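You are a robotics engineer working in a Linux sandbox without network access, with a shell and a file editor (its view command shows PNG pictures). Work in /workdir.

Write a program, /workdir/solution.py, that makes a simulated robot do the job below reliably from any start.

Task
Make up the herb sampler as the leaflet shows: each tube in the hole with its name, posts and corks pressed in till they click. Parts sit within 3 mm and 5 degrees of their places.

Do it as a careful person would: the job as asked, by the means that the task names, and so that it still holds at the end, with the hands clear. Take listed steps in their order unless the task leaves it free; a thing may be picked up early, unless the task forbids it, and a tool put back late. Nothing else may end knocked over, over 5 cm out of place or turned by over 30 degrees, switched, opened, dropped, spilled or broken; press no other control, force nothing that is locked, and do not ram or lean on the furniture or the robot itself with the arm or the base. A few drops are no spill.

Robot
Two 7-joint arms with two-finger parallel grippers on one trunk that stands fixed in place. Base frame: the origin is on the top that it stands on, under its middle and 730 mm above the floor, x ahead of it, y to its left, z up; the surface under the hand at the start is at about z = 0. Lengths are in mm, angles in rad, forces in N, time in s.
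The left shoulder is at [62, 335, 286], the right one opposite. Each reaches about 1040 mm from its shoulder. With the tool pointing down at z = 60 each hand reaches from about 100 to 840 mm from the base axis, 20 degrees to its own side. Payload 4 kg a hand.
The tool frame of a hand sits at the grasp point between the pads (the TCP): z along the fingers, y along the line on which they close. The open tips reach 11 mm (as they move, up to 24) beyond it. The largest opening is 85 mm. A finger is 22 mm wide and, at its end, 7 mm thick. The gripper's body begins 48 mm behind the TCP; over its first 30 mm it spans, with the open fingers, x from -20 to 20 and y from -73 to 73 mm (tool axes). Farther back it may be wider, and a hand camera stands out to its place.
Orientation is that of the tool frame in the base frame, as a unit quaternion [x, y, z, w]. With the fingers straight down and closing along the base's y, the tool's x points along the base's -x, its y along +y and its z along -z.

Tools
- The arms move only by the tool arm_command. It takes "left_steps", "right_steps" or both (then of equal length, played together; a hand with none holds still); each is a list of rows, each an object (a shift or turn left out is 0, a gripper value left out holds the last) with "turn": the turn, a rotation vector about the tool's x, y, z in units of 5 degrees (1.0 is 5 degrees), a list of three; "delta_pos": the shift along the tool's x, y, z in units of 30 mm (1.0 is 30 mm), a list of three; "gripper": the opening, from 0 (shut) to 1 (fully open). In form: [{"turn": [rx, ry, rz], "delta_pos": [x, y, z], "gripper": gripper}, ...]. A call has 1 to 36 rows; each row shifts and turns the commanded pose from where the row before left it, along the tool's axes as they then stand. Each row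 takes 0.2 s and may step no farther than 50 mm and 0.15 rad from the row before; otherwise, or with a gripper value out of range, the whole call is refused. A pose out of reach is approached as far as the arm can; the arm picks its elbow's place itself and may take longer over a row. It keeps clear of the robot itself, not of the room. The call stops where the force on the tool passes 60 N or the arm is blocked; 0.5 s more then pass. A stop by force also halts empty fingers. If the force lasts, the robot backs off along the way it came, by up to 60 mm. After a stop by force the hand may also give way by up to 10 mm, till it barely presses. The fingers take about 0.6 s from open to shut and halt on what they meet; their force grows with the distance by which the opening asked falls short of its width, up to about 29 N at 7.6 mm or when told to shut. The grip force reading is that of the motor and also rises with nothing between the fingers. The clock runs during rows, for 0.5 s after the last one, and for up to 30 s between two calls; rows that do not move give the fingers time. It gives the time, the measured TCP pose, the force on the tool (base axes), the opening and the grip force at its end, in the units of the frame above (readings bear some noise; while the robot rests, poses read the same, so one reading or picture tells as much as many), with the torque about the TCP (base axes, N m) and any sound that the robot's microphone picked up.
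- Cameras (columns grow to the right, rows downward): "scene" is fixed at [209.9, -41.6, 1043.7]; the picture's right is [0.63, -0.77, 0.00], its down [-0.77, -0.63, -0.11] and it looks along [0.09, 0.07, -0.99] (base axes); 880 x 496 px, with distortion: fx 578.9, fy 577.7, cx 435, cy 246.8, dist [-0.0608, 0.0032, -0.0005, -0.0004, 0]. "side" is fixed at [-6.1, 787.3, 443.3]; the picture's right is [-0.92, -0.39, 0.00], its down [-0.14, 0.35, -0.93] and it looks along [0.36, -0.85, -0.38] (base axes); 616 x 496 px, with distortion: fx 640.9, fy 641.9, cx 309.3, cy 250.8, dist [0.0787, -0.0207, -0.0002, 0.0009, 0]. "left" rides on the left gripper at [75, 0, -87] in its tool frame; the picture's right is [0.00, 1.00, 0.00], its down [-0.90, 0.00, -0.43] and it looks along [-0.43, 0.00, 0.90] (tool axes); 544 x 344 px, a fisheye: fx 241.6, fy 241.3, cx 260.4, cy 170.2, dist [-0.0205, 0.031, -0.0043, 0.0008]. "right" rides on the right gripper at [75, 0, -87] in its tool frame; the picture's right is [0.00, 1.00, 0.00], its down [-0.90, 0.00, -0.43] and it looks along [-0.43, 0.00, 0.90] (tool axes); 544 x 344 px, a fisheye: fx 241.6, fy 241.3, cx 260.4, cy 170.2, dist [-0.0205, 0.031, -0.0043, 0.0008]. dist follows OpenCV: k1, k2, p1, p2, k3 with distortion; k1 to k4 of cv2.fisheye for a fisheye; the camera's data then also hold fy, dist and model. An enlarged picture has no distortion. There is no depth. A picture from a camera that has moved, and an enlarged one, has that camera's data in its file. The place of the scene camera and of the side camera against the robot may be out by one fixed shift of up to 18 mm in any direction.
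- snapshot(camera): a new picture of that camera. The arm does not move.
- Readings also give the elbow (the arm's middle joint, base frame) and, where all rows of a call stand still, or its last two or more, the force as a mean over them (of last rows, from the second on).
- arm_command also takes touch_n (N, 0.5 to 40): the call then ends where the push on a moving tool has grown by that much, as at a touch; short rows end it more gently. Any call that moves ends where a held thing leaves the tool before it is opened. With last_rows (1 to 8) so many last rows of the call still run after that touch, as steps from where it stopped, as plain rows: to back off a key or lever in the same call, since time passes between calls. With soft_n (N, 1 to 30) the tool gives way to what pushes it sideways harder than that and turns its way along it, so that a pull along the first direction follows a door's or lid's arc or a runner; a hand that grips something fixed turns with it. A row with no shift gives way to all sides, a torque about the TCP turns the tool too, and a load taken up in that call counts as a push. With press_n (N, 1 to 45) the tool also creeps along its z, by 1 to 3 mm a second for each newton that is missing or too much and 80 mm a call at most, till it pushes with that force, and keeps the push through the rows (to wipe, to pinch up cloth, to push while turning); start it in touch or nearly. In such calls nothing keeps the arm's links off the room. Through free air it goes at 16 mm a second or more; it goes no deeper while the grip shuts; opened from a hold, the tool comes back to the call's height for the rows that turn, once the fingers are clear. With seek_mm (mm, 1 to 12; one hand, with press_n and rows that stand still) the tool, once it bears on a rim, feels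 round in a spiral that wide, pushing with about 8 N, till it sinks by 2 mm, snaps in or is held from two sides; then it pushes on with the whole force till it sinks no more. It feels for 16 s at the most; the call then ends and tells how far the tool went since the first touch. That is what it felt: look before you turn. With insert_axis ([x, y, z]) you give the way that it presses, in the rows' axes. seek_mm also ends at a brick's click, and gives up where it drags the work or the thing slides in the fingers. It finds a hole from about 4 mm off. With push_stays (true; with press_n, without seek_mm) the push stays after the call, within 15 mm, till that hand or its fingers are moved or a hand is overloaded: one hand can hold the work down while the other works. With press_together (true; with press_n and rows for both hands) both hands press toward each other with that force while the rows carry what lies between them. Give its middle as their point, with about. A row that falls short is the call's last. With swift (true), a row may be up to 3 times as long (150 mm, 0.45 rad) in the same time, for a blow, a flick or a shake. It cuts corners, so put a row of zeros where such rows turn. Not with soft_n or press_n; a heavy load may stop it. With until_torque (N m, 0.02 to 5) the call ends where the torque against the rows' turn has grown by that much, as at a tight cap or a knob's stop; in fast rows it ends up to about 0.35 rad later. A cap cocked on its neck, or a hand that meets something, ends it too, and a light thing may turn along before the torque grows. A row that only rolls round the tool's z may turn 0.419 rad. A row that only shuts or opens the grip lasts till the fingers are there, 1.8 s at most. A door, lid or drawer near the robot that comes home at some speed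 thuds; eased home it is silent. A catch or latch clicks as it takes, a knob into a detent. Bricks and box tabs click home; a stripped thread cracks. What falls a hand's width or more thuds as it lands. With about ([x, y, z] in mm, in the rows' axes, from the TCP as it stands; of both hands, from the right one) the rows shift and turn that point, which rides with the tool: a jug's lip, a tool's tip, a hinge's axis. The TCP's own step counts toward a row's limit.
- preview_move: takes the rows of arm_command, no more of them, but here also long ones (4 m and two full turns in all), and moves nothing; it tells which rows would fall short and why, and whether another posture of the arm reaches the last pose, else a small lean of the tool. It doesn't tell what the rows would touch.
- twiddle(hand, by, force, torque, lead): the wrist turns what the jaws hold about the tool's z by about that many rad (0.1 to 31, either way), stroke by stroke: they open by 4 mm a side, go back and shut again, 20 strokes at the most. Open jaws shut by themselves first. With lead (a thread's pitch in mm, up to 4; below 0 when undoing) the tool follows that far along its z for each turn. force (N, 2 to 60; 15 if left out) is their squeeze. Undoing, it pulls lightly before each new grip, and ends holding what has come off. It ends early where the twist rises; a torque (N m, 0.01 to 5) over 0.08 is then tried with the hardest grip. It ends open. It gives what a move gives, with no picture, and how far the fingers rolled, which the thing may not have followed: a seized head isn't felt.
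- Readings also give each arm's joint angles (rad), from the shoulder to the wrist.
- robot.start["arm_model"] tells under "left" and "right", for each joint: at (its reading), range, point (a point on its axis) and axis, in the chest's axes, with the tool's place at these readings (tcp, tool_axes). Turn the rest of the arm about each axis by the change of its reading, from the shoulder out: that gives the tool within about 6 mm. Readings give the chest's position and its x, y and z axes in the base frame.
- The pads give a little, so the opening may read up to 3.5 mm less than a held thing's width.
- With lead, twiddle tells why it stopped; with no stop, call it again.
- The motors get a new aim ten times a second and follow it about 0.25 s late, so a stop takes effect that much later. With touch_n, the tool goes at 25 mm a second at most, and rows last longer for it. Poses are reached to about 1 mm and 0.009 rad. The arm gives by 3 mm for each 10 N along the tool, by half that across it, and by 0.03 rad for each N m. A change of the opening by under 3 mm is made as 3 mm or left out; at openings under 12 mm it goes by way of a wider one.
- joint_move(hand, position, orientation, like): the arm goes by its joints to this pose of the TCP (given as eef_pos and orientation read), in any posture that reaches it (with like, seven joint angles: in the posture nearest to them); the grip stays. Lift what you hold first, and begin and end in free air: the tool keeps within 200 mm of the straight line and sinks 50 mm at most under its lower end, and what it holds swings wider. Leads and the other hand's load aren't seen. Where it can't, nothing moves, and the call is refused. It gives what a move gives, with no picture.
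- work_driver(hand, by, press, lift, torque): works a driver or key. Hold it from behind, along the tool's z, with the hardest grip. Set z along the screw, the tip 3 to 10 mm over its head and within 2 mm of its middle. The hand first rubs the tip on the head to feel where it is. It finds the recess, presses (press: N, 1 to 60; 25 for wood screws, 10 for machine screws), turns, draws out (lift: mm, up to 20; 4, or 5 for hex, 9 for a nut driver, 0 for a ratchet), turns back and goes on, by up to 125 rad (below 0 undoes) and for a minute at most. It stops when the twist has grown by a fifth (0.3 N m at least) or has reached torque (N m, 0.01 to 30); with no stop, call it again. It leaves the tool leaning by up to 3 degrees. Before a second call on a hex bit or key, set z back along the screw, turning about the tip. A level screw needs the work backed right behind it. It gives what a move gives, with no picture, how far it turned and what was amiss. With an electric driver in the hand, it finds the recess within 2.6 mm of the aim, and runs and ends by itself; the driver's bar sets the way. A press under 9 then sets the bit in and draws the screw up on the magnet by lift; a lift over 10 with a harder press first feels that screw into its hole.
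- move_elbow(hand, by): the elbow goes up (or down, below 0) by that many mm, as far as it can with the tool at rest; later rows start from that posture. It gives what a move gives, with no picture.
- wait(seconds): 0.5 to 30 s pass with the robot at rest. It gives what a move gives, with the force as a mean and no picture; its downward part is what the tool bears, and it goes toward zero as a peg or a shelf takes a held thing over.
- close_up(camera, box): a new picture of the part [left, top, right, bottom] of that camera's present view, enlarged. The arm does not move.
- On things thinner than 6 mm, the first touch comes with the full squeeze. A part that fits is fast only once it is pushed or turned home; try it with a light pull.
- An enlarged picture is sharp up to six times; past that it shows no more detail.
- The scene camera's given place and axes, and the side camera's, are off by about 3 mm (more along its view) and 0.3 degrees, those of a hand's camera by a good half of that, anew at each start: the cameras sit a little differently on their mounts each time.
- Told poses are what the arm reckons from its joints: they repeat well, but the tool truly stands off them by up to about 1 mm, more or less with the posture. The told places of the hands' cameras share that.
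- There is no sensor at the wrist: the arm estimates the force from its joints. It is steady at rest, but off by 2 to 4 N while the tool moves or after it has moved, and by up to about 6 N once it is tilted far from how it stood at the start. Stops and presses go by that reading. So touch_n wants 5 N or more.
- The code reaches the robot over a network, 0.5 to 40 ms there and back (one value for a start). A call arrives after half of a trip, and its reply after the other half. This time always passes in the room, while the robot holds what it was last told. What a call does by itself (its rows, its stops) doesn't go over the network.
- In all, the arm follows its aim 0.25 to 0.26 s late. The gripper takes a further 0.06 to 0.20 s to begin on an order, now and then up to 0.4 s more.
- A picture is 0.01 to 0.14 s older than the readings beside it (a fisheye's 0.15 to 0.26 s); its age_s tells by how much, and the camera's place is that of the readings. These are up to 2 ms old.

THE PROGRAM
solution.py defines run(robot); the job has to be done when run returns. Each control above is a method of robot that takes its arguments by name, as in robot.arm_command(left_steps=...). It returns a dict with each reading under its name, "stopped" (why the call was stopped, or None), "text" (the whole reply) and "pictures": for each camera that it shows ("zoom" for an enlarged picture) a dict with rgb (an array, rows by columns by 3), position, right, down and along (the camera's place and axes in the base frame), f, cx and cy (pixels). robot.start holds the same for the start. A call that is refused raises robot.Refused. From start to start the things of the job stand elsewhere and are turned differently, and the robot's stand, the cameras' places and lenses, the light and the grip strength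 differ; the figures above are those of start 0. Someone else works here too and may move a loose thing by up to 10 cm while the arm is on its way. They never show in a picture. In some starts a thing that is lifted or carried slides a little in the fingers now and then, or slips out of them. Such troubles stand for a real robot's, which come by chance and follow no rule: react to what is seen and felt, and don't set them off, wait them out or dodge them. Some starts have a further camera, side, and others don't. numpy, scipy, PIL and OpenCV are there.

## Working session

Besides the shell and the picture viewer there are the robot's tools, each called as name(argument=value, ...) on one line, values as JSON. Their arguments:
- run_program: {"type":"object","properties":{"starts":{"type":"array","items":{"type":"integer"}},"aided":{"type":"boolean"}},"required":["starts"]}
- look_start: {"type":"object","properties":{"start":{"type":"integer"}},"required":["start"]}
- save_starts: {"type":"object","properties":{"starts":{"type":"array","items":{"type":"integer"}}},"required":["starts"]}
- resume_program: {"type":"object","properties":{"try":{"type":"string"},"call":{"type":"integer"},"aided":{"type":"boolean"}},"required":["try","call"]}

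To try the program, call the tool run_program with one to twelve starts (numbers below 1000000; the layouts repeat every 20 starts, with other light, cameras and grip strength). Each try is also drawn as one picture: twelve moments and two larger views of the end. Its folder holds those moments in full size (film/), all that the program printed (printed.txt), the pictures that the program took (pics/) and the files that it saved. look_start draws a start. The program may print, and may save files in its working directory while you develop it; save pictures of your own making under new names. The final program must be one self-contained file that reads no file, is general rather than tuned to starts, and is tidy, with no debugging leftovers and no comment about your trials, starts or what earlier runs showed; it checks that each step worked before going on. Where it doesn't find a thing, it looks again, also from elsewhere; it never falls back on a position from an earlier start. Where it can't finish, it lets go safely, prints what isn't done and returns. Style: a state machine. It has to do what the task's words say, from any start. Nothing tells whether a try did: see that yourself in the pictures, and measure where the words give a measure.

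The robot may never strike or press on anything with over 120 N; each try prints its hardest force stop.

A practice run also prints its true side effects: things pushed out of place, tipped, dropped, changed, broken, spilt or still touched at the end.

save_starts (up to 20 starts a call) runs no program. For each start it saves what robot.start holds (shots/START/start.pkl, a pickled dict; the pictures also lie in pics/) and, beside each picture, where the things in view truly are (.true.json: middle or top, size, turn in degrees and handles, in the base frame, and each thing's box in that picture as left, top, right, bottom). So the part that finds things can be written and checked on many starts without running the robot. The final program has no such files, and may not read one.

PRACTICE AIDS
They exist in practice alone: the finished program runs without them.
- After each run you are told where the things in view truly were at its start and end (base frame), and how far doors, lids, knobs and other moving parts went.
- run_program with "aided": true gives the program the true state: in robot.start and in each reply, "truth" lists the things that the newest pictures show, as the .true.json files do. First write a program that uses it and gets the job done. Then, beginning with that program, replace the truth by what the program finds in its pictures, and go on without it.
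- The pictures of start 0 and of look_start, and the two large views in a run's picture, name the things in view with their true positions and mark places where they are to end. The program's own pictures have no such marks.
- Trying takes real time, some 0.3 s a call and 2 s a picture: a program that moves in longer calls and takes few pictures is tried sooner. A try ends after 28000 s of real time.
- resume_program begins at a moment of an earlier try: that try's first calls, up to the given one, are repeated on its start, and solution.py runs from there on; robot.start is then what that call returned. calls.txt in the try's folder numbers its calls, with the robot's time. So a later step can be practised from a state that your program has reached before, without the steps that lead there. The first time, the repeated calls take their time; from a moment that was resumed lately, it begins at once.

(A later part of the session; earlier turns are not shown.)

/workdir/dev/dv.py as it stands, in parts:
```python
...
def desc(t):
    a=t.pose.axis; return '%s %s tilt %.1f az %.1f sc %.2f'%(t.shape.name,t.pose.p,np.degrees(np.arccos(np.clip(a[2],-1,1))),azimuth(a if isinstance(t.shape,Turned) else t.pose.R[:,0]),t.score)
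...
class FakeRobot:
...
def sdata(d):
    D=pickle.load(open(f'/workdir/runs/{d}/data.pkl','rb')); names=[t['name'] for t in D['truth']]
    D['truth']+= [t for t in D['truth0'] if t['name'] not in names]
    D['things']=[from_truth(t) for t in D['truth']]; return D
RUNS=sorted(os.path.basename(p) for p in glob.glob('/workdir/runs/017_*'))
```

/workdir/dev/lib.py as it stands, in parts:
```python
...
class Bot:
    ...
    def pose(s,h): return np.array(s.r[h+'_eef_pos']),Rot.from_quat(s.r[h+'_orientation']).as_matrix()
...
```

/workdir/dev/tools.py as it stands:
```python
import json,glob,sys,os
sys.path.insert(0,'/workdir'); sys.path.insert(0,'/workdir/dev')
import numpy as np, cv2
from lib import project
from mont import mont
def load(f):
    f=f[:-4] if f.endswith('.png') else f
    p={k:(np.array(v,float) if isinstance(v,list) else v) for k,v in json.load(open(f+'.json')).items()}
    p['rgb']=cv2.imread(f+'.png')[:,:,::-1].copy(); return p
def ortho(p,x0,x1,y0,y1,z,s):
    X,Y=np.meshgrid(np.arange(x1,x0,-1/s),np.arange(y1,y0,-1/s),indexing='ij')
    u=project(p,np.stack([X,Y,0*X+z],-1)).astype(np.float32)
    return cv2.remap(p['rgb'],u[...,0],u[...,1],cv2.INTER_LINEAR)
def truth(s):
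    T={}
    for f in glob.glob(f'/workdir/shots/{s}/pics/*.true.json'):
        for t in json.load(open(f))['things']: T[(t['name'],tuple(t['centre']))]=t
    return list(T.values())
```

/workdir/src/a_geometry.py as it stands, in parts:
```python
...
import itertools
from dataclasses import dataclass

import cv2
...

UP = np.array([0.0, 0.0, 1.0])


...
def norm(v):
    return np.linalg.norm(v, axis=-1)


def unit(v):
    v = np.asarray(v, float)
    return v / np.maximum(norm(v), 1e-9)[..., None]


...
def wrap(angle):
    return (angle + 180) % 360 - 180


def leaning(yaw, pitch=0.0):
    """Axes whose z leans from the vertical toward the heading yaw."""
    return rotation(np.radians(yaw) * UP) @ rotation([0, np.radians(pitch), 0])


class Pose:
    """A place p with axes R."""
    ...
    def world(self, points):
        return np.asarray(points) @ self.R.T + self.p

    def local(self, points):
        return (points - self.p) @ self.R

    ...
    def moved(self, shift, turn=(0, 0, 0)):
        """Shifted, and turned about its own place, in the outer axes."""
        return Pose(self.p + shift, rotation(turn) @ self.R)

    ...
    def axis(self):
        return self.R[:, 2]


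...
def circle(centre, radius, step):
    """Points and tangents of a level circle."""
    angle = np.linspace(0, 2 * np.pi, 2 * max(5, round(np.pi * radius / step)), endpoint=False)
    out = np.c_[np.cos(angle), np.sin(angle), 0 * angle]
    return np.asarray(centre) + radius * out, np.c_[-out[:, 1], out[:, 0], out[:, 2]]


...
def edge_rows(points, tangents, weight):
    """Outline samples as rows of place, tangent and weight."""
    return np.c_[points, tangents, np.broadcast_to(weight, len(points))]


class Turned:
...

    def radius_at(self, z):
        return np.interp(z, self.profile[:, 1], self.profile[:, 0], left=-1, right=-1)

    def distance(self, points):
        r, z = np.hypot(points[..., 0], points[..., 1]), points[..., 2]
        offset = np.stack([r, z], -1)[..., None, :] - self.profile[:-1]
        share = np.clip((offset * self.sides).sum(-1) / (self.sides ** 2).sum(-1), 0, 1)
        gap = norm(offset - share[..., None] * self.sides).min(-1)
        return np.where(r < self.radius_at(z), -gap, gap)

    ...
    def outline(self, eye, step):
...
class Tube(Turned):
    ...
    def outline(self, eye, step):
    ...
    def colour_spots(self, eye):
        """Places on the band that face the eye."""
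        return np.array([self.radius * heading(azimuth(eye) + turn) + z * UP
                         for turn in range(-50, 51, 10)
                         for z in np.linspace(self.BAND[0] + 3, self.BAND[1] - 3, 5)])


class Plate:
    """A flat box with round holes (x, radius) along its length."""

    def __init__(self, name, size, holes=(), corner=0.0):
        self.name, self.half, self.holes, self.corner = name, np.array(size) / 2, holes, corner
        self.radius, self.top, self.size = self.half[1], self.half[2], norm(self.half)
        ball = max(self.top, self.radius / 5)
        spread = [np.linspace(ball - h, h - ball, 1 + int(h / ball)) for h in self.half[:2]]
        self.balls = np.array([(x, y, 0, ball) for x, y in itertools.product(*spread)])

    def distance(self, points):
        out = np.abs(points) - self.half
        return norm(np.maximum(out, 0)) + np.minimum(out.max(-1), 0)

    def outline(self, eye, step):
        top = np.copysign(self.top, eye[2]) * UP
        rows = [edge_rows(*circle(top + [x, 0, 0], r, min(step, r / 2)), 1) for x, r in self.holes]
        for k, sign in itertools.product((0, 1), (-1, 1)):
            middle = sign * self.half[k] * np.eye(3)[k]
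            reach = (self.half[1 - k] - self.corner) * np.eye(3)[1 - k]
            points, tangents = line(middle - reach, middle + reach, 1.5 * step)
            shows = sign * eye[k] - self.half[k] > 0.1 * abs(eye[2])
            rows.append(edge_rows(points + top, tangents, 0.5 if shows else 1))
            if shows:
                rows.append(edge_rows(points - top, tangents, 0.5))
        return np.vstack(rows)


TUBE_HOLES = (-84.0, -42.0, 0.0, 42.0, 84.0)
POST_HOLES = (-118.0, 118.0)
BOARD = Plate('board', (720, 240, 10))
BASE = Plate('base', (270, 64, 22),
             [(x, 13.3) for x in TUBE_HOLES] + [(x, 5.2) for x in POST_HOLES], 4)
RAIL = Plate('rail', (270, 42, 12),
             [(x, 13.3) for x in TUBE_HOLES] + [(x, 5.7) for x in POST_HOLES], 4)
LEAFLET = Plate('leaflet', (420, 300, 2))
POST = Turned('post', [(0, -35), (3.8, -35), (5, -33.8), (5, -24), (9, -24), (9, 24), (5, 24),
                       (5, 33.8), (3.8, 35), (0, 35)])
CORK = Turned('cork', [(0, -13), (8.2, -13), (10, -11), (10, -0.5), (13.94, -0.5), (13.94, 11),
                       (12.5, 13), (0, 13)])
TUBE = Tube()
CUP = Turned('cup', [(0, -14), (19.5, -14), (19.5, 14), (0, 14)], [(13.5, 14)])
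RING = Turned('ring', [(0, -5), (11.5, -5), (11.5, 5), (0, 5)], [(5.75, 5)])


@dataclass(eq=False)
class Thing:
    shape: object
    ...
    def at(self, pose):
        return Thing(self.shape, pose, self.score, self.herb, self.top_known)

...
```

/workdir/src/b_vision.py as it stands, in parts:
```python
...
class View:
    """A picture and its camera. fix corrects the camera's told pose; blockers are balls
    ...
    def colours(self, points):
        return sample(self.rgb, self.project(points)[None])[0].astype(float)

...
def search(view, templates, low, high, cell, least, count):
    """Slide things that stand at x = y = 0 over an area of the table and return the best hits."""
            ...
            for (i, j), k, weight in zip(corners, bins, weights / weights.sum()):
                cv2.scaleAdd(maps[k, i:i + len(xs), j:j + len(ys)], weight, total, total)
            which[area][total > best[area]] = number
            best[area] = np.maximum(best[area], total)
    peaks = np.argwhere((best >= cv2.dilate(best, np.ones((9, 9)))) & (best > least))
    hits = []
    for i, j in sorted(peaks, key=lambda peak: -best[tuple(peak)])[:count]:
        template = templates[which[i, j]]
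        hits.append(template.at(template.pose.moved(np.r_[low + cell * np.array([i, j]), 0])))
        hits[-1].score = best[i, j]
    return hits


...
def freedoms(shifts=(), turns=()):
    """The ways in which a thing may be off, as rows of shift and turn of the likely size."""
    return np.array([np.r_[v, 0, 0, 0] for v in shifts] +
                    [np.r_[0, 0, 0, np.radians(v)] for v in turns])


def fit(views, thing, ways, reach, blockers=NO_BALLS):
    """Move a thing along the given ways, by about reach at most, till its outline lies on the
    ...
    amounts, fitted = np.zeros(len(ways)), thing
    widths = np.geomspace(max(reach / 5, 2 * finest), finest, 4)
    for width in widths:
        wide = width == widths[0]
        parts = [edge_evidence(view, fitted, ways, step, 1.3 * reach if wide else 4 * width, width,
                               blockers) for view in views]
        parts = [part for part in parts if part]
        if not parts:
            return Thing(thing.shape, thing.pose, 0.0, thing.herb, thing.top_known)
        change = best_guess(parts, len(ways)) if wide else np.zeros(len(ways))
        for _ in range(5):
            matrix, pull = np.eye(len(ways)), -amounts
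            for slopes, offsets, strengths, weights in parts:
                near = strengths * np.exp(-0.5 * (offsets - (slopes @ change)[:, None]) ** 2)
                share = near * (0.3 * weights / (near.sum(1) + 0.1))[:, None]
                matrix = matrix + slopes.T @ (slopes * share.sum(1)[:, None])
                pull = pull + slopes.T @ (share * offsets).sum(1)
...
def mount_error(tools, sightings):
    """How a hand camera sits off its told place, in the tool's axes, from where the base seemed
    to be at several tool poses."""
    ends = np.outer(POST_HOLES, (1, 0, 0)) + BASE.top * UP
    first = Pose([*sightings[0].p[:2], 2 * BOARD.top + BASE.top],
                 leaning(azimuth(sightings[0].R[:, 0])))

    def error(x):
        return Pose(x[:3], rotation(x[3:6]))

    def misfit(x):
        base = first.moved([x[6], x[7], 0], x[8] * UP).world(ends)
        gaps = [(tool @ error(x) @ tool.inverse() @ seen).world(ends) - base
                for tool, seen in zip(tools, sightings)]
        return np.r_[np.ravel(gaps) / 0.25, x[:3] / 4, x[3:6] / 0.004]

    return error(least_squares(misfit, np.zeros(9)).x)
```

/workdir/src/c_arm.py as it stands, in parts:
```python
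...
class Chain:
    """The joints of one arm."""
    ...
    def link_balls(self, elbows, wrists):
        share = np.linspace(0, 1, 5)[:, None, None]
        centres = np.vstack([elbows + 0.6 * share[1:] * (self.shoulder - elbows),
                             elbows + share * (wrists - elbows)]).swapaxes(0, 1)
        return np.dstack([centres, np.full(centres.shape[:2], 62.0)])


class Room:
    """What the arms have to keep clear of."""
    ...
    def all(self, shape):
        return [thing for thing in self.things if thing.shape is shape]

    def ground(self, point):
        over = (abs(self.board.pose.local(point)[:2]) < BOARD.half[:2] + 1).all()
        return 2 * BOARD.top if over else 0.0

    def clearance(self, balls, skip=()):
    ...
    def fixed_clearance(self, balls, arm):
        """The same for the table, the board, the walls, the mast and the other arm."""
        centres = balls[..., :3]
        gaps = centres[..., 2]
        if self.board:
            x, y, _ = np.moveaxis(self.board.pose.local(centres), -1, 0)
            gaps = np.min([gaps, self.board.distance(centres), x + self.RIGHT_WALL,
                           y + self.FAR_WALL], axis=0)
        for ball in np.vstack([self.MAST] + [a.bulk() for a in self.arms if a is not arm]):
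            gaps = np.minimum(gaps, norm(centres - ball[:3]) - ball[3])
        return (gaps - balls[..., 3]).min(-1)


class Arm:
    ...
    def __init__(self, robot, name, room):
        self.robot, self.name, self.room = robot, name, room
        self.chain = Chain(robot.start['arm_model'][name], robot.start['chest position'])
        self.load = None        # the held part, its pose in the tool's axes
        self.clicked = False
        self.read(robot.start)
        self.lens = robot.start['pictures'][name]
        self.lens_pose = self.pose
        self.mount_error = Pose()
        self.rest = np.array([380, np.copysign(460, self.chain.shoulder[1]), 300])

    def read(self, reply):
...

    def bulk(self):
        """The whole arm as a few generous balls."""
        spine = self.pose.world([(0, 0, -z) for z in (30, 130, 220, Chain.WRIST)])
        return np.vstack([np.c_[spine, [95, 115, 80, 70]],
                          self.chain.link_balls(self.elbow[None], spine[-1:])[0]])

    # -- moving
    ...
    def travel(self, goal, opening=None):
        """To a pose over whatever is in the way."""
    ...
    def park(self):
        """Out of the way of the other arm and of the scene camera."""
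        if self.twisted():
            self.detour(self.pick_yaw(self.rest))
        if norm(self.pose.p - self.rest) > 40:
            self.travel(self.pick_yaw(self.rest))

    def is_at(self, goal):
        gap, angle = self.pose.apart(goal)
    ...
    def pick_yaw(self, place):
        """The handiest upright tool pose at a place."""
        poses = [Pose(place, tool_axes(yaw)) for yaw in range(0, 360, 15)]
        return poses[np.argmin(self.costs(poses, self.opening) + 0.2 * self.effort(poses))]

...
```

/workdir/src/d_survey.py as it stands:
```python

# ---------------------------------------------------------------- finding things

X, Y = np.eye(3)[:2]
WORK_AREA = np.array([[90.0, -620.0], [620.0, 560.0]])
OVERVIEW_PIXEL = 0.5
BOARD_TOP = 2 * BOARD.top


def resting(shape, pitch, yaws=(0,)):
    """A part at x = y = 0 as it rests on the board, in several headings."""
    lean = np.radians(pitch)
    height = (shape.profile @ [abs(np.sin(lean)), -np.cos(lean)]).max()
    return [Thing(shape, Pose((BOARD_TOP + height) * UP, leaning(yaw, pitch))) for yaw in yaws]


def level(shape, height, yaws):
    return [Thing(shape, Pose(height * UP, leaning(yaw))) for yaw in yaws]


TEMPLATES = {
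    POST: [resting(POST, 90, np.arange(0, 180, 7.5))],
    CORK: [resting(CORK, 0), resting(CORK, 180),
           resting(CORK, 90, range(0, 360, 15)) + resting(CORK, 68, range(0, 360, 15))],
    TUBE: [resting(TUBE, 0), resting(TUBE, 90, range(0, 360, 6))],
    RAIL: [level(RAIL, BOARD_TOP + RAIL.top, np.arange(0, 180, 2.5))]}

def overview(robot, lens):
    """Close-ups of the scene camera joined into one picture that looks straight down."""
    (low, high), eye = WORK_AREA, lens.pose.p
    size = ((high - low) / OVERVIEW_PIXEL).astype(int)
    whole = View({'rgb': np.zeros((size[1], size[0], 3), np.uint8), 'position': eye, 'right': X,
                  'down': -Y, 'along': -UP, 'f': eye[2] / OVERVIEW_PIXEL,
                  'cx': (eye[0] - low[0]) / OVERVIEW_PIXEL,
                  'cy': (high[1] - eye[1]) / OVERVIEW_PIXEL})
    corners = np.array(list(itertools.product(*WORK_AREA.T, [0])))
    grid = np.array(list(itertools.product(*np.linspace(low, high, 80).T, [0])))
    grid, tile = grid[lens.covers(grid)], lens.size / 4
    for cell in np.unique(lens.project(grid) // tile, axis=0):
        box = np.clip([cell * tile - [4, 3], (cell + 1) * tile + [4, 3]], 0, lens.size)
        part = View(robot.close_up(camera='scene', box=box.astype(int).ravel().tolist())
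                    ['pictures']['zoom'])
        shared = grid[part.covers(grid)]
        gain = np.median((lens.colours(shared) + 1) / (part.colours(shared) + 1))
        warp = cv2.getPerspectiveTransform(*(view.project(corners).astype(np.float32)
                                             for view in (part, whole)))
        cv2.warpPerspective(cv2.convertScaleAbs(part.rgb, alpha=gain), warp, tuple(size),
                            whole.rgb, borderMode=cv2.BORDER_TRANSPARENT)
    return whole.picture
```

View /workdir/pics/a.png

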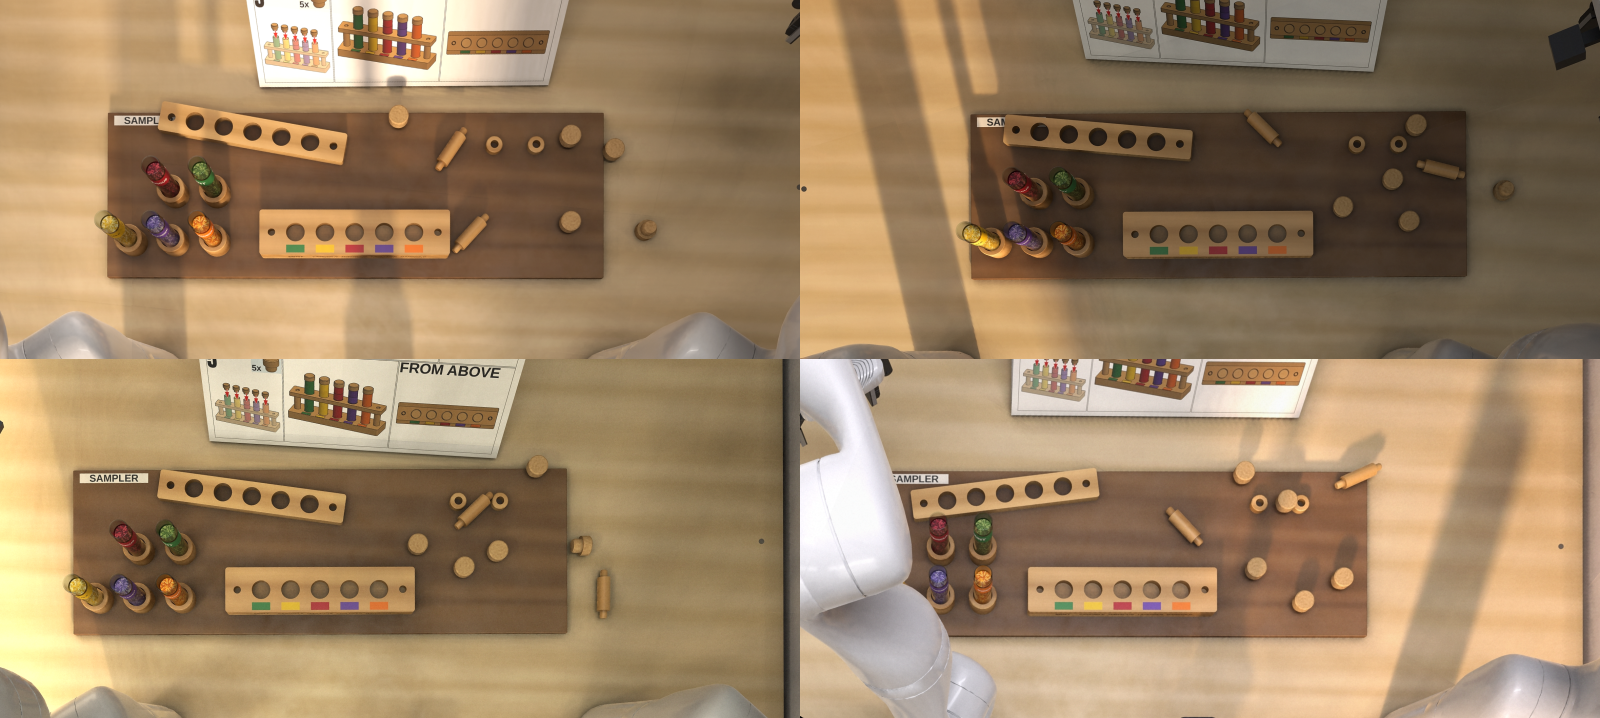

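```bash
cd /workdir && cat >> src/d_survey.py <<'E'


def hue(colours):
    r, g, b = np.log(np.median(colours, axis=0) + 4)
    return np.degrees(np.arctan2(np.sqrt(3) * (g - b), 2 * r - g - b))


def tint(colours):
    """A colour without its brightness."""
    logs = np.log(np.median(colours, axis=0) + 4)
    return logs - logs.mean()


def candidates(view, shape, room, low, high, cell, count, lying=True):
    """Things of a shape that may rest in an area of the board or the table, the best first."""
    found = []
    for templates in TEMPLATES[shape][:None if lying else 1]:
        for hit in search(view, templates, low, high, cell, 0.3, count):
            ray = hit.pose.p - view.pose.p
            lower = hit.at(hit.pose.moved(-BOARD_TOP * ray / ray[2]))
            guesses = [hit] * (room.inside(hit.pose.p) > -3) + [lower] * (room.inside(lower.pose.p) < -5)
            turn = min(4, 100 / shape.size)
            found += [fit([view], guess, freedoms([1.3 * cell * X, 1.3 * cell * Y], [turn * UP]),
                          2.5 * cell) for guess in guesses]
    return sorted(found, key=lambda thing: -thing.score)


def explained(view, thing, others):
    """Whether a thing would lie in one of the others or behind it."""
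    sight = thing.pose.p + np.outer(np.geomspace(2, 300, 60), unit(view.pose.p - thing.pose.p))
    balls = thing.balls()
    return any(other.distance(sight).min() < 0 or (other.distance(balls[:, :3]) < balls[:, 3] - 6).any()
               for other in others)
E
python3 - <<'E'
s=open('/workdir/src/c_arm.py').read()
s=s.replace('''    def ground(self, point):
        over = (abs(self.board.pose.local(point)[:2]) < BOARD.half[:2] + 1).all()
        return 2 * BOARD.top if over else 0.0
''','''    def inside(self, point):
        """How far a point lies within the board's edges, seen from above."""
        return float((BOARD.half - abs(self.board.pose.local(point)))[:2].min())
''')
open('/workdir/src/c_arm.py','w').write(s)
E
cat > dev/t10.py <<'E'
from dv import *
def fixtures(b): return [Thing(CUP,b.pose@Pose([x,y,19])) for x,y in ((200,0),(260,0),(200,70),(260,70),(320,70))]+[Thing(RING,b.pose@Pose([x,-70,10])) for x in (-200,-260)]
for d in (sys.argv[1:] or RUNS):
    D=sdata(d); t0=time.time(); lens=View(D['scene']); p=overview(FakeRobot(D),lens); T={t.shape:t for t in D['things']}
    b=search(lens,level(BOARD,5,range(60,121,2)),np.array([150,-250.]),np.array([500,250.]),4,.3,1)[0]; s0=b.score
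    b=fit([lens],b,freedoms([8*X,8*Y,15*UP],[UP]),20); v=View(p); b=fit([v],b,freedoms([2*X,2*Y,5*UP],[.3*UP]),4)
    fix=Pose(T[BOARD].pose.p-b.pose.p); v=View(p,fix)
    room=Room(); room.board=T[BOARD]; known=[T[BASE],T[RAIL],T[LEAFLET]]; F=fixtures(T[BOARD])
    wood=tint(v.colours(T[BASE].pose.world([(x,y,11) for x in (-105,-63,-21,21,63,105) for y in (-15,0,15)])))
    lab=[hue(v.colours(T[BASE].pose.world([(x+i,-24+j,11) for i in(-8,0,8) for j in(-2,0,2)]))) for x in TUBE_HOLES]
    print(d,'labels',np.round(lab),'wood',wood)
    for shape,n in ((TUBE,5),(POST,2),(CORK,5)):
        t0=time.time(); out=[]
        C=candidates(v,shape,room,*WORK_AREA,1.2,30,shape is not TUBE)
        for c in C:
            if explained(v,c,known+([] if shape is TUBE else F)): continue
            t=min((t for t in D['things'] if t.shape is shape),key=lambda t:norm(t.pose.p-c.pose.p)); e=norm(t.pose.p-c.pose.p)
            if shape is TUBE: x='h%.0f'%hue(v.colours(c.pose.world(TUBE.colour_spots(c.pose.local(v.pose.p)))))
            else: x='c%.2f'%norm(tint(v.colours(c.pose.p+np.array([(i,j,8) for i in(-4,0,4) for j in(-4,0,4)])))-wood)
            ang=np.degrees(np.arccos(min(1,abs(t.pose.axis@c.pose.axis) if shape is POST else t.pose.axis@c.pose.axis)))
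            if e<6: known.append(c); out.append('%.2f(%s e%.0f a%.0f)'%(c.score,x,e,ang))
            else: out.append('FALSE %.2f(%s %d,%d)'%(c.score,x,*c.pose.p[:2]))
            if len(out)>=n+2: break
        print('   ',shape.name,' '.join(out),'%.1fs'%(time.time()-t0))
E
cd dev && python3 t10.py
```

```text
017_start20 labels [121.  52.  -2. -90.  31.] wood [ 0.27  0.04 -0.31]
    tube 0.66(h50 e1 a0) 0.61(h36 e1 a0) 0.59(h109 e1 a0) 0.57(h-75 e1 a0) 0.55(h0 e1 a0) FALSE 0.37(h25 315,285) FALSE 0.36(h32 305,-126) 3.4s
    post 0.73(c0.11 e1 a5) 0.63(c0.09 e1 a3) FALSE 0.53(c0.16 530,-66) FALSE 0.50(c0.13 536,-17) 3.4s
    cork 0.77(c0.04 e1 a0) 0.77(c0.04 e0 a0) 0.76(c0.04 e1 a0) 0.61(c0.04 e1 a0) 0.61(c0.05 e1 a180) FALSE 0.54(c0.06 425,324) FALSE 0.54(c0.33 425,333) 10.1s
017_start22 labels [ 79.  45.   5. -46.  29.] wood [ 0.5   0.01 -0.51]
    tube 0.67(h46 e1 a0) 0.61(h33 e1 a0) 0.56(h4 e0 a0) 0.52(h77 e1 a0) 0.50(h-38 e1 a0) FALSE 0.44(h31 239,-146) FALSE 0.39(h18 251,279) 5.0s
    post 0.69(c0.11 e0 a0) FALSE 0.56(c0.36 437,349) FALSE 0.54(c0.39 437,323) FALSE 0.54(c0.37 437,340) 3.4s
    cork 0.73(c0.04 e0 a0) 0.64(c0.02 e0 a0) 0.62(c0.02 e0 a0) 0.61(c0.06 e5 a180) 0.58(c0.04 e4 a180) FALSE 0.47(c0.08 427,322) FALSE 0.46(c0.06 426,332) 11.4s
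017_start23 labels [111.  50.   1. -83.  32.] wood [ 0.33  0.04 -0.38]
    tube 0.62(h51 e1 a0) 0.60(h34 e1 a0) 0.59(h110 e1 a0) 0.58(h0 e1 a0) 0.54(h-79 e1 a0) FALSE 0.35(h40 255,-57) FALSE 0.34(h32 370,-140) 4.1s
    post 0.76(c0.10 e1 a1) 0.58(c0.09 e0 a4) FALSE 0.50(c0.07 436,374) FALSE 0.50(c0.39 436,412) 3.6s
    cork 0.76(c0.04 e0 a0) 0.76(c0.03 e1 a0) 0.72(c0.02 e0 a0) 0.65(c0.03 e1 a0) FALSE 0.53(c0.35 425,375) 0.52(c0.06 e0 a1) FALSE 0.51(c0.39 425,385) 11.8s
017_start26 labels [116.  51.  -1. -85.  33.] wood [ 0.34  0.05 -0.39]
    tube 0.64(h50 e1 a0) 0.62(h38 e2 a0) 0.57(h0 e1 a0) 0.57(h108 e1 a0) 0.56(h-68 e1 a0) FALSE 0.40(h40 247,344) FALSE 0.37(h37 404,-18) 3.6s
    post 0.70(c0.09 e1 a0) 0.70(c0.09 e1 a1) FALSE 0.52(c0.08 552,-218) FALSE 0.50(c0.10 552,-193) 3.0s
    cork 0.74(c0.02 e1 a0) 0.73(c0.02 e0 a0) 0.72(c0.02 e1 a0) 0.64(c0.02 e5 a180) 0.56(c0.03 e1 a0) FALSE 0.48(c0.50 575,-6) FALSE 0.45(c0.22 425,369) 11.5s
017_start28 labels [122.  50.  -3. -91.  30.] wood [ 0.26  0.04 -0.3 ]
    tube 0.62(h50 e0 a0) 0.55(h100 e1 a0) 0.53(h2 e1 a0) 0.49(h31 e1 a0) 0.47(h-15 e5 a0) FALSE 0.35(h38 439,-93) FALSE 0.35(h35 333,-121) 6.8s
    post 0.65(c0.13 e1 a27) FALSE 0.54(c0.05 388,373) FALSE 0.54(c0.07 388,395) 0.53(c0.06 e1 a2) 2.3s
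    cork 0.73(c0.06 e0 a0) 0.71(c0.06 e0 a0) 0.67(c0.06 e0 a0) 0.65(c0.07 e0 a0) 0.51(c0.08 e3 a180) FALSE 0.42(c0.14 507,65) FALSE 0.42(c0.07 526,84) 9.7s
017_start29 labels [128.  51.  -5. -93.  31.] wood [ 0.28  0.05 -0.33]
    tube 0.65(h54 e2 a0) 0.58(h38 e1 a0) 0.57(h112 e1 a0) 0.57(h0 e1 a0) 0.53(h-68 e2 a0) FALSE 0.41(h37 295,-230) FALSE 0.39(h34 248,178) 3.0s
    post 0.75(c0.05 e2 a2) 0.68(c0.07 e1 a5) FALSE 0.41(c0.10 568,98) FALSE 0.37(c0.70 568,-68) 2.1s
    cork 0.78(c0.02 e2 a0) 0.74(c0.01 e2 a0) 0.72(c0.01 e2 a0) 0.71(c0.00 e1 a0) 0.57(c0.02 e3 a180) FALSE 0.44(c0.22 427,270) FALSE 0.39(c0.09 585,0) 8.9s
017_start30 labels [110.  54.  -1. -76.  33.] wood [ 0.39  0.05 -0.44]
    tube 0.67(h48 e2 a0) 0.62(h36 e1 a0) 0.61(h1 e2 a0) 0.60(h103 e1 a0) 0.57(h-68 e1 a0) FALSE 0.45(h45 235,-275) FALSE 0.41(h44 245,-153) 4.4s
    post 0.74(c0.06 e1 a1) 0.65(c0.07 e1 a0) FALSE 0.49(c0.45 541,135) FALSE 0.44(c0.45 437,347) 2.8s
    cork 0.76(c0.05 e2 a0) 0.73(c0.04 e2 a0) 0.72(c0.05 e2 a0) 0.67(c0.05 e1 a0) 0.61(c0.07 e3 a136) FALSE 0.39(c0.32 426,297) FALSE 0.34(c0.36 562,146) 9.2s
017_start33 labels [116.  52.   2. -89.  32.] wood [ 0.3   0.07 -0.37]
    tube 0.65(h51 e1 a0) 0.62(h104 e1 a0) 0.62(h35 e1 a0) 0.61(h6 e1 a0) 0.57(h-70 e1 a0) FALSE 0.37(h39 246,388) FALSE 0.35(h35 372,-147) 5.4s
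    post 0.77(c0.10 e1 a0) 0.62(c0.10 e1 a0) FALSE 0.52(c0.32 435,401) FALSE 0.50(c0.07 435,395) 3.1s
    cork 0.76(c0.02 e1 a0) 0.75(c0.02 e1 a0) 0.74(c0.02 e1 a0) 0.69(c0.01 e1 a0) 0.52(c0.02 e2 a180) FALSE 0.49(c0.05 425,375) FALSE 0.49(c0.42 425,384) 8.5s
017_start35 labels [114.  51.   1. -83.  32.] wood [ 0.33  0.05 -0.39]
    tube 0.67(h37 e1 a0) 0.65(h1 e1 a0) 0.64(h52 e1 a0) 0.61(h110 e1 a0) 0.60(h-69 e1 a0) FALSE 0.37(h39 243,277) FALSE 0.37(h0 243,334) 3.5s
    post 0.67(c0.09 e2 a0) 0.64(c0.02 e2 a0) FALSE 0.50(c0.22 552,229) FALSE 0.49(c0.15 554,247) 3.9s
    cork 0.75(c0.01 e1 a0) 0.74(c0.02 e1 a0) 0.74(c0.01 e0 a0) 0.72(c0.01 e1 a0) 0.71(c0.01 e1 a0) FALSE 0.35(c0.68 573,78) FALSE 0.35(c0.40 580,238) 9.7s
017_start38 labels [124.  51.  -4. -92.  31.] wood [ 0.25  0.03 -0.28]
    tube 0.62(h-78 e5 a0) 0.61(h110 e5 a0) 0.60(h32 e5 a0) 0.60(h0 e5 a0) FALSE 0.37(h33 306,285) FALSE 0.36(h34 306,342) FALSE 0.35(h36 407,-65) 2.4s
    post 0.67(c0.19 e0 a0) 0.65(c0.07 e2 a0) FALSE 0.47(c0.12 575,188) FALSE 0.43(c0.16 578,208) 2.4s
    cork 0.71(c0.04 e2 a0) 0.68(c0.08 e2 a0) 0.63(c0.06 e1 a0) 0.63(c0.07 e1 a0) 0.59(c0.07 e1 a0) FALSE 0.39(c0.32 581,233) FALSE 0.34(c0.64 581,33) 7.5s
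```

```bash
cd /workdir && python3 - <<'E'
s=open('src/a_geometry.py').read()
s=s.replace("from dataclasses import dataclass\n","from dataclasses import dataclass, replace\n")
s=s.replace("UP = np.array([0.0, 0.0, 1.0])\n","X, Y, UP = np.eye(3)\n")
s=s.replace('''    """A flat box with round holes (x, radius) along its length."""

    def __init__(self, name, size, holes=(), corner=0.0):
        self.name, self.half, self.holes, self.corner = name, np.array(size) / 2, holes, corner
''','''    """A flat box, with circles (x, y, height over the top, radius) that show on it."""

    def __init__(self, name, size, marks=(), corner=0.0):
        self.name, self.half, self.marks, self.corner = name, np.array(size) / 2, marks, corner
''')
s=s.replace("rows = [edge_rows(*circle(top + [x, 0, 0], r, min(step, r / 2)), 1) for x, r in self.holes]",
 "rows = [edge_rows(*circle(top + place, r, min(step, r / 2)), 1) for *place, r in self.marks]")
i=s.index("TUBE_HOLES = "); j=s.index("LEAFLET = ")
s=s[:i]+'''TUBE_HOLES = (-84, -42, 0, 42, 84)
POST_HOLES = (-118, 118)
LABEL_ROW = -24
CUP_PLACES = ((200, 0), (260, 0), (200, 70), (260, 70), (320, 70))
RING_PLACES = ((-200, -70), (-260, -70))
BOARD = Plate('board', (720, 240, 10), [(*place, 28, 19.5) for place in CUP_PLACES] +
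              [(*place, 10, r) for place in RING_PLACES for r in (5.75, 11.5)])
BASE = Plate('base', (270, 64, 22),
             [(x, 0, 0, 13.3) for x in TUBE_HOLES] + [(x, 0, 0, 5.2) for x in POST_HOLES], 4)
RAIL = Plate('rail', (270, 42, 12),
             [(x, 0, 0, 13.3) for x in TUBE_HOLES] + [(x, 0, 0, 5.7) for x in POST_HOLES], 4)
'''+s[j:]
i=s.index("@dataclass(eq=False)\nclass Thing"); j=s.index("    def distance(self, points):\n        return self.shape.distance")
s=s[:i]+'''BOARD_TOP = 2 * BOARD.top


@dataclass(eq=False)
class Thing:
    shape: object
    pose: Pose
    score: float = 0.0          # how well its outline matched when last seen
    hues: object = None         # of a tube: how far its colour is from that of each label
    top_known: bool = True      # of a post: whether its axis is known to point to its top
    seat: int = None            # the number of the place in the rack where it is
    done: bool = False

    def at(self, pose):
        return replace(self, pose=pose)

'''+s[j:]
s=s.replace("[(5.75, 5)])\n\n\nBOARD_TOP","[(5.75, 5)])\nBOARD_TOP")
s=s.replace('''    def radius_at(self, z):''','''    def height(self, pitch):
        """How high its middle is when it rests with its axis leaning by pitch."""
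        return (self.profile @ [abs(np.sin(np.radians(pitch))), -np.cos(np.radians(pitch))]).max()

    def radius_at(self, z):''')
s=s.replace('''    def distance(self, points):
        out = np.abs(points) - self.half''','''    def height(self, pitch):
        return self.top

    def distance(self, points):
        out = np.abs(points) - self.half''')
open('src/a_geometry.py','w').write(s)
s=open('src/b_vision.py').read()
s=s.replace("return Thing(thing.shape, thing.pose, 0.0, thing.herb, thing.top_known)","return replace(thing, score=0.0)")
s=s.replace('''        hits.append(template.at(template.pose.moved(np.r_[low + cell * np.array([i, j]), 0])))
        hits[-1].score = best[i, j]
''','''        hits.append(template.at(template.pose.moved(np.r_[low + cell * np.array([i, j]), 0])))
''')
s=s.replace("first = Pose([*sightings[0].p[:2], 2 * BOARD.top + BASE.top],","first = Pose([*sightings[0].p[:2], BOARD_TOP + BASE.top],")
open('src/b_vision.py','w').write(s)

s=open('src/d_survey.py').read()
ov=s[s.index('def overview'):s.index('def hue')]
s='''

# ---------------------------------------------------------------- finding things

WORK_AREA = np.array([[90.0, -620.0], [620.0, 560.0]])
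OVERVIEW_PIXEL = 0.5


def resting(shape, pitch, yaws=(0,)):
    """A thing at x = y = 0 as it rests on the board, in several headings."""
    return [Thing(shape, Pose((BOARD_TOP + shape.height(pitch)) * UP, leaning(yaw, pitch)),
                  top_known=shape is not POST) for yaw in yaws]


TEMPLATES = {
    BASE: [resting(BASE, 0, np.arange(-180, 0, 2.5))],
    RAIL: [resting(RAIL, 0, np.arange(-180, 0, 2.5))],
    TUBE: [resting(TUBE, 0), resting(TUBE, 90, range(0, 360, 6))],
    POST: [resting(POST, 90, np.arange(-180, 0, 7.5))],
    CORK: [resting(CORK, 0), resting(CORK, 180), resting(CORK, 90, range(0, 360, 15)),
           resting(CORK, 68, range(0, 360, 15))]}


'''+ov+'''def tints(colours):
    """Colours without their brightness."""
    logs = np.log(colours + 4)
    return logs - logs.mean(-1, keepdims=True)


def hue(colours):
    r, g, b = tints(np.median(colours, axis=0))
    return np.degrees(np.arctan2(np.sqrt(3) * (g - b), 2 * r - g - b))


class Palette:
    """How one camera sees the wood of the base and the labels of its holes."""

    def __init__(self, view, base):
        def patch(x, y):
            return view.colours(base.pose.world([(x + i, y + j, BASE.top)
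                                                 for i in (-8, -4, 0, 4, 8) for j in (-2, 0, 2)]))
        self.wood = tints(np.median([patch(x, -LABEL_ROW) for x in TUBE_HOLES], axis=(0, 1)))
        self.labels = np.array([hue(patch(x, LABEL_ROW)) for x in TUBE_HOLES])

    def judged(self, view, thing):
        """The thing with the hue of its band, or with a lower score if it isn't of wood."""
        if thing.shape is TUBE:
            band = view.colours(thing.pose.world(TUBE.colour_spots(thing.pose.local(view.pose.p))))
            return replace(thing, hues=abs(wrap(hue(band) - self.labels)))
        rim = thing.outline(view.pose.p, 3)[0]
        off = norm(tints(view.colours(0.7 * rim + 0.3 * thing.pose.p)) - self.wood)
        return replace(thing, score=thing.score - max(np.percentile(off, 75) - 0.2, 0))


def explained(view, thing, others):
    """Whether a thing would lie in one of the others or behind it."""
    sight = thing.pose.p + np.outer(np.arange(0, 300, 1.5), unit(view.pose.p - thing.pose.p))
    *centres, radii = thing.balls().T
    return any(other.distance(sight).min() < 0 or
               (other.distance(np.transpose(centres)) < radii - 6).any()
               for other in others if norm(other.pose.p - sight).min() < other.shape.size + 60)


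def candidates(view, room, templates, area, cell, count, others=()):
    """Things like the templates that may rest on the board or the table in an area."""
    found = []
    for group in templates:
        hits = (hit for hit in search(view, group, *area, cell, 0.3, 30 * count)
                if not explained(view, hit, others))
        for hit in itertools.islice(hits, count):
            ray = hit.pose.p - view.pose.p
            lower = hit.at(hit.pose.moved(-BOARD_TOP * ray / ray[2]))
            guesses = ([hit] if room.inside(hit.pose.p) > -3 else []) + (
                [lower] if room.inside(lower.pose.p) < -5 else [])
            ways = freedoms([1.3 * cell * X, 1.3 * cell * Y], [min(4, 120 / hit.shape.size) * UP])
            found += [fit([view], guess, ways, 2.5 * cell) for guess in guesses]
    return found


def best_of(things):
    return max(things, key=lambda thing: thing.score, default=None)


def around(point, reach):
    return point[:2] + [[-reach], [reach]]


def find_board(lens, whole):
    """The board, with its height as the scene camera makes it out."""
    templates = [Thing(BOARD, Pose(BOARD.top * UP, leaning(yaw))) for yaw in range(50, 131, 2)]
    hits = search(lens, templates, *around(WORK_AREA.mean(0), 300), 4, 0.3, 3)
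    board = best_of(fit([lens], hit, freedoms([8 * X, 8 * Y, 15 * UP], [UP]), 20) for hit in hits)
    for reach in (8, 3) if board else ():
        board = fit([whole], board, freedoms(np.diag([0.4, 0.4, 1]) * reach, [0.3 * UP]), reach)
    return board


def find_leaflet(lens, board):
    templates = [Thing(LEAFLET, Pose(132 * UP, leaning(yaw, -62) @ leaning(90)))
                 for yaw in range(-24, 25, 2)]
    hits = search(lens, templates, *(board.pose.p[:2] + [[130, -400], [400, 400]]), 5, 0.2, 6)
    return best_of(fit([lens], hit, freedoms([5 * X, 5 * Y], [UP]), 10) for hit in hits)
'''
open('src/d_survey.py','w').write(s)
s=open('src/c_arm.py').read()
s=s.replace("[a.bulk() for a in self.arms if a is not arm]","[a.bulk for a in self.arms if a is not arm]")
s=s.replace('''    def bulk(self):
        """The whole arm as a few generous balls."""
        spine = self.pose.world([(0, 0, -z) for z in (30, 130, 220, Chain.WRIST)])
        return np.vstack([np.c_[spine, [95, 115, 80, 70]],
                          self.chain.link_balls(self.elbow[None], spine[-1:])[0]])
''','''    def stay(self):
        """Note the room that the arm takes up while the other one works."""
        spine = self.pose.world([(0, 0, -z) for z in (30, 130, 220, Chain.WRIST)])
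        self.bulk = np.vstack([np.c_[spine, [95, 115, 80, 70]],
                               self.chain.link_balls(self.elbow[None], spine[-1:])[0]])
''')
s=s.replace("        self.read(robot.start)\n","        self.read(robot.start)\n        self.stay()\n")
s=s.replace('''            self.travel(self.pick_yaw(self.rest))
''','''            self.travel(self.pick_yaw(self.rest))
        self.stay()
''')
open('src/c_arm.py','w').write(s)
E
cat > dev/t10.py <<'E'
from dv import *
def fixtures(b): return [Thing(CUP,b.pose@Pose([x,y,19])) for x,y in CUP_PLACES]+[Thing(RING,b.pose@Pose([x,y,10])) for x,y in RING_PLACES]
for d in (sys.argv[1:] or RUNS):
    D=sdata(d); t0=time.time(); lens=View(D['scene']); p=overview(FakeRobot(D),lens); T={t.shape:t for t in D['things']}
    b=find_board(lens,View(p))
    fix=Pose(T[BOARD].pose.p-b.pose.p); v=View(p,fix)
    room=Room(); room.board=T[BOARD]; L=find_leaflet(View(D['scene'],fix),T[BOARD]); known=[T[BASE],T[RAIL],L]; F=fixtures(T[BOARD])
    pal=Palette(v,T[BASE])
    print(d,desc(b),'leaflet %.2f'%L.score,L.pose.p-T[LEAFLET].pose.p)
    for shape,n in ((TUBE,5),(POST,2),(CORK,5)):
        t0=time.time(); out=[]
        C=candidates(v,room,TEMPLATES[shape][:1 if shape is TUBE else None],WORK_AREA,1.2,n+6,known+([] if shape is TUBE else F))
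        for c,s0 in sorted([(pal.judged(v,c),c.score) for c in C],key=lambda c:-c[0].score):
            if explained(v,c,known+([] if shape is TUBE else F)): continue
            t=min((t for t in D['things'] if t.shape is shape),key=lambda t:norm(t.pose.p-c.pose.p)); e=norm(t.pose.p-c.pose.p)
            x='h%d'%np.argmin(c.hues) if shape is TUBE else 'c%.2f'%(s0-c.score)
            ang=np.degrees(np.arccos(min(1,abs(t.pose.axis@c.pose.axis) if shape is POST else t.pose.axis@c.pose.axis)))
            if e<6: known.append(c); out.append('%.2f(%s e%.0f a%.0f)'%(c.score,x,e,ang))
            else: out.append('FALSE %.2f(%s %d,%d)'%(c.score,x,*c.pose.p[:2]))
            if len(out)>=n+1: break
        print('   ',shape.name,' '.join(out),'%.1fs'%(time.time()-t0))
E
cd dev && python3 t10.py
```

```text
017_start20 board [334.05  39.48   9.69] tilt 0.0 az 90.2 sc 0.81 leaflet 0.91 [ 3.86  1.15 -1.  ]
    tube 0.66(h1 e1 a0) 0.61(h4 e1 a0) 0.59(h0 e1 a0) 0.57(h3 e1 a0) 0.55(h2 e1 a0) FALSE 0.37(h4 315,285) 2.9s
    post 0.73(c0.00 e1 a5) 0.63(c0.00 e1 a3) FALSE 0.36(c0.13 435,350) 2.8s
    cork 0.77(c0.00 e1 a0) 0.77(c0.00 e0 a0) 0.76(c0.00 e1 a0) 0.61(c0.00 e1 a0) 0.60(c0.00 e1 a180) FALSE 0.40(c0.14 425,324) 8.4s
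017_start22 board [336.06  43.6   12.55] tilt 0.0 az 90.0 sc 0.78 leaflet 0.74 [ 3.75  1.11 -1.  ]
    tube 0.67(h1 e0 a0) 0.61(h4 e0 a0) 0.56(h2 e0 a0) 0.52(h0 e0 a0) 0.50(h3 e1 a0) FALSE 0.44(h4 239,-146) 2.6s
    post 0.69(c0.00 e0 a0) 0.54(c0.00 e0 a0) FALSE 0.37(c0.19 437,349) 2.2s
    cork 0.73(c0.00 e0 a0) 0.64(c0.00 e0 a0) 0.62(c0.00 e0 a0) 0.61(c0.00 e5 a180) 0.58(c0.00 e4 a180) FALSE 0.28(c0.19 427,322) 7.4s
017_start23 board [330.56  87.21  12.81] tilt 0.0 az 90.2 sc 0.76 leaflet 0.75 [ 4.8   1.33 -1.  ]
    tube 0.62(h1 e1 a0) 0.60(h4 e1 a0) 0.60(h0 e1 a0) 0.58(h2 e1 a0) 0.54(h3 e1 a0) FALSE 0.35(h4 255,-57) 2.7s
    post 0.76(c0.00 e1 a1) 0.58(c0.00 e1 a4) FALSE 0.33(c0.17 436,374) 2.3s
    cork 0.76(c0.00 e1 a0) 0.76(c0.00 e1 a0) 0.72(c0.00 e0 a0) 0.65(c0.00 e1 a0) 0.52(c0.00 e0 a1) FALSE 0.34(c0.18 425,375) 9.2s
017_start26 board [326.35  35.7   11.14] tilt 0.0 az 90.0 sc 0.77 leaflet 0.80 [ 4.03  0.7  -1.  ]
    tube 0.64(h1 e1 a0) 0.62(h4 e1 a0) 0.57(h2 e1 a0) 0.57(h0 e1 a0) 0.56(h3 e1 a0) 2.7s
    post 0.70(c0.00 e0 a0) 0.70(c0.00 e0 a1) FALSE 0.28(c0.00 323,269) 2.6s
    cork 0.74(c0.00 e0 a0) 0.73(c0.00 e0 a0) 0.72(c0.00 e0 a0) 0.64(c0.00 e5 a180) 0.56(c0.00 e1 a0) FALSE 0.30(c0.19 439,340) 8.9s
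017_start28 board [279.62  92.4   12.4 ] tilt 0.0 az 90.1 sc 0.82 leaflet 0.70 [ 4.62 -0.17 -1.  ]
    tube 0.62(h1 e0 a0) 0.55(h0 e0 a0) 0.53(h3 e1 a0) 0.52(h2 e0 a0) 0.49(h4 e1 a0) FALSE 0.35(h4 333,-121) 5.3s
    post 0.65(c0.00 e1 a27) 0.53(c0.00 e1 a2) FALSE 0.43(c0.12 388,401) 3.9s
    cork 0.73(c0.00 e0 a0) 0.71(c0.00 e0 a0) 0.67(c0.00 e0 a0) 0.65(c0.00 e0 a0) 0.51(c0.00 e3 a180) FALSE 0.33(c0.00 174,-21) 9.4s
017_start29 board [327.84 -58.29  10.98] tilt 0.0 az 90.4 sc 0.77 leaflet 0.75 [ 8.3   1.04 -1.  ]
    tube 0.65(h1 e2 a0) 0.58(h4 e1 a0) 0.57(h0 e1 a0) 0.57(h2 e1 a0) 0.53(h3 e2 a0) FALSE 0.41(h4 295,-230) 3.2s
    post 0.75(c0.00 e2 a2) 0.68(c0.00 e1 a5) FALSE 0.44(c0.00 307,238) 2.1s
    cork 0.78(c0.00 e2 a0) 0.74(c0.00 e2 a0) 0.72(c0.00 e2 a0) 0.72(c0.00 e1 a0) 0.57(c0.00 e3 a180) FALSE 0.41(c0.03 427,270) 9.5s
017_start30 board [330.32  37.91  14.46] tilt 0.0 az 89.7 sc 0.74 leaflet 0.74 [ 3.12 -0.81 -1.  ]
    tube 0.67(h1 e2 a0) 0.62(h4 e1 a0) 0.61(h2 e2 a0) 0.60(h0 e1 a0) 0.57(h3 e2 a0) FALSE 0.38(h4 307,-161) 3.5s
    post 0.74(c0.00 e1 a1) 0.65(c0.00 e0 a0) FALSE 0.43(c0.00 355,-25) 2.5s
    cork 0.76(c0.00 e2 a0) 0.73(c0.00 e2 a0) 0.71(c0.00 e1 a0) 0.67(c0.00 e1 a0) 0.61(c0.00 e2 a136) FALSE 0.35(c0.00 282,-286) 10.8s
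017_start33 board [332.3   88.05   6.83] tilt 0.0 az 90.2 sc 0.78 leaflet 0.91 [ 4.41  0.59 -1.  ]
    tube 0.65(h1 e1 a0) 0.62(h0 e1 a0) 0.62(h4 e1 a0) 0.61(h2 e1 a0) 0.57(h3 e1 a0) FALSE 0.37(h4 246,388) 3.1s
    post 0.77(c0.00 e1 a0) 0.62(c0.00 e1 a0) FALSE 0.42(c0.00 460,-103) 2.2s
    cork 0.76(c0.00 e1 a0) 0.75(c0.00 e1 a0) 0.74(c0.00 e1 a0) 0.69(c0.00 e1 a0) 0.52(c0.00 e2 a180) FALSE 0.32(c0.17 425,384) 9.0s
017_start35 board [327.19  81.87  12.87] tilt 0.0 az 90.2 sc 0.76 leaflet 0.91 [ 4.76  1.88 -1.  ]
    tube 0.66(h4 e1 a0) 0.65(h2 e1 a0) 0.64(h1 e1 a0) 0.61(h0 e1 a0) 0.60(h3 e1 a0) 4.1s
    post 0.67(c0.00 e2 a0) 0.64(c0.00 e2 a0) FALSE 0.22(c0.17 433,400) 2.5s
    cork 0.75(c0.00 e1 a0) 0.74(c0.00 e1 a0) 0.74(c0.00 e0 a0) 0.72(c0.00 e1 a0) 0.71(c0.00 e1 a0) FALSE 0.26(c0.00 297,349) 10.7s
017_start38 board [326.48  90.73  11.32] tilt 0.0 az 89.9 sc 0.65 leaflet 0.75 [ 4.39  0.02 -1.  ]
    tube 0.63(h0 e0 a0) 0.63(h3 e1 a0) 0.61(h4 e1 a0) 0.60(h2 e1 a0) FALSE 0.37(h4 305,290) FALSE 0.34(h4 406,-64) 3.3s
    post 0.71(c0.00 e0 a0) 0.63(c0.07 e0 a0) FALSE 0.27(c0.13 436,374) 2.0s
    cork 0.73(c0.00 e0 a0) 0.72(c0.00 e0 a0) 0.67(c0.00 e1 a0) 0.66(c0.00 e1 a0) 0.63(c0.00 e1 a0) FALSE 0.35(c0.13 440,383) 5.9s
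```

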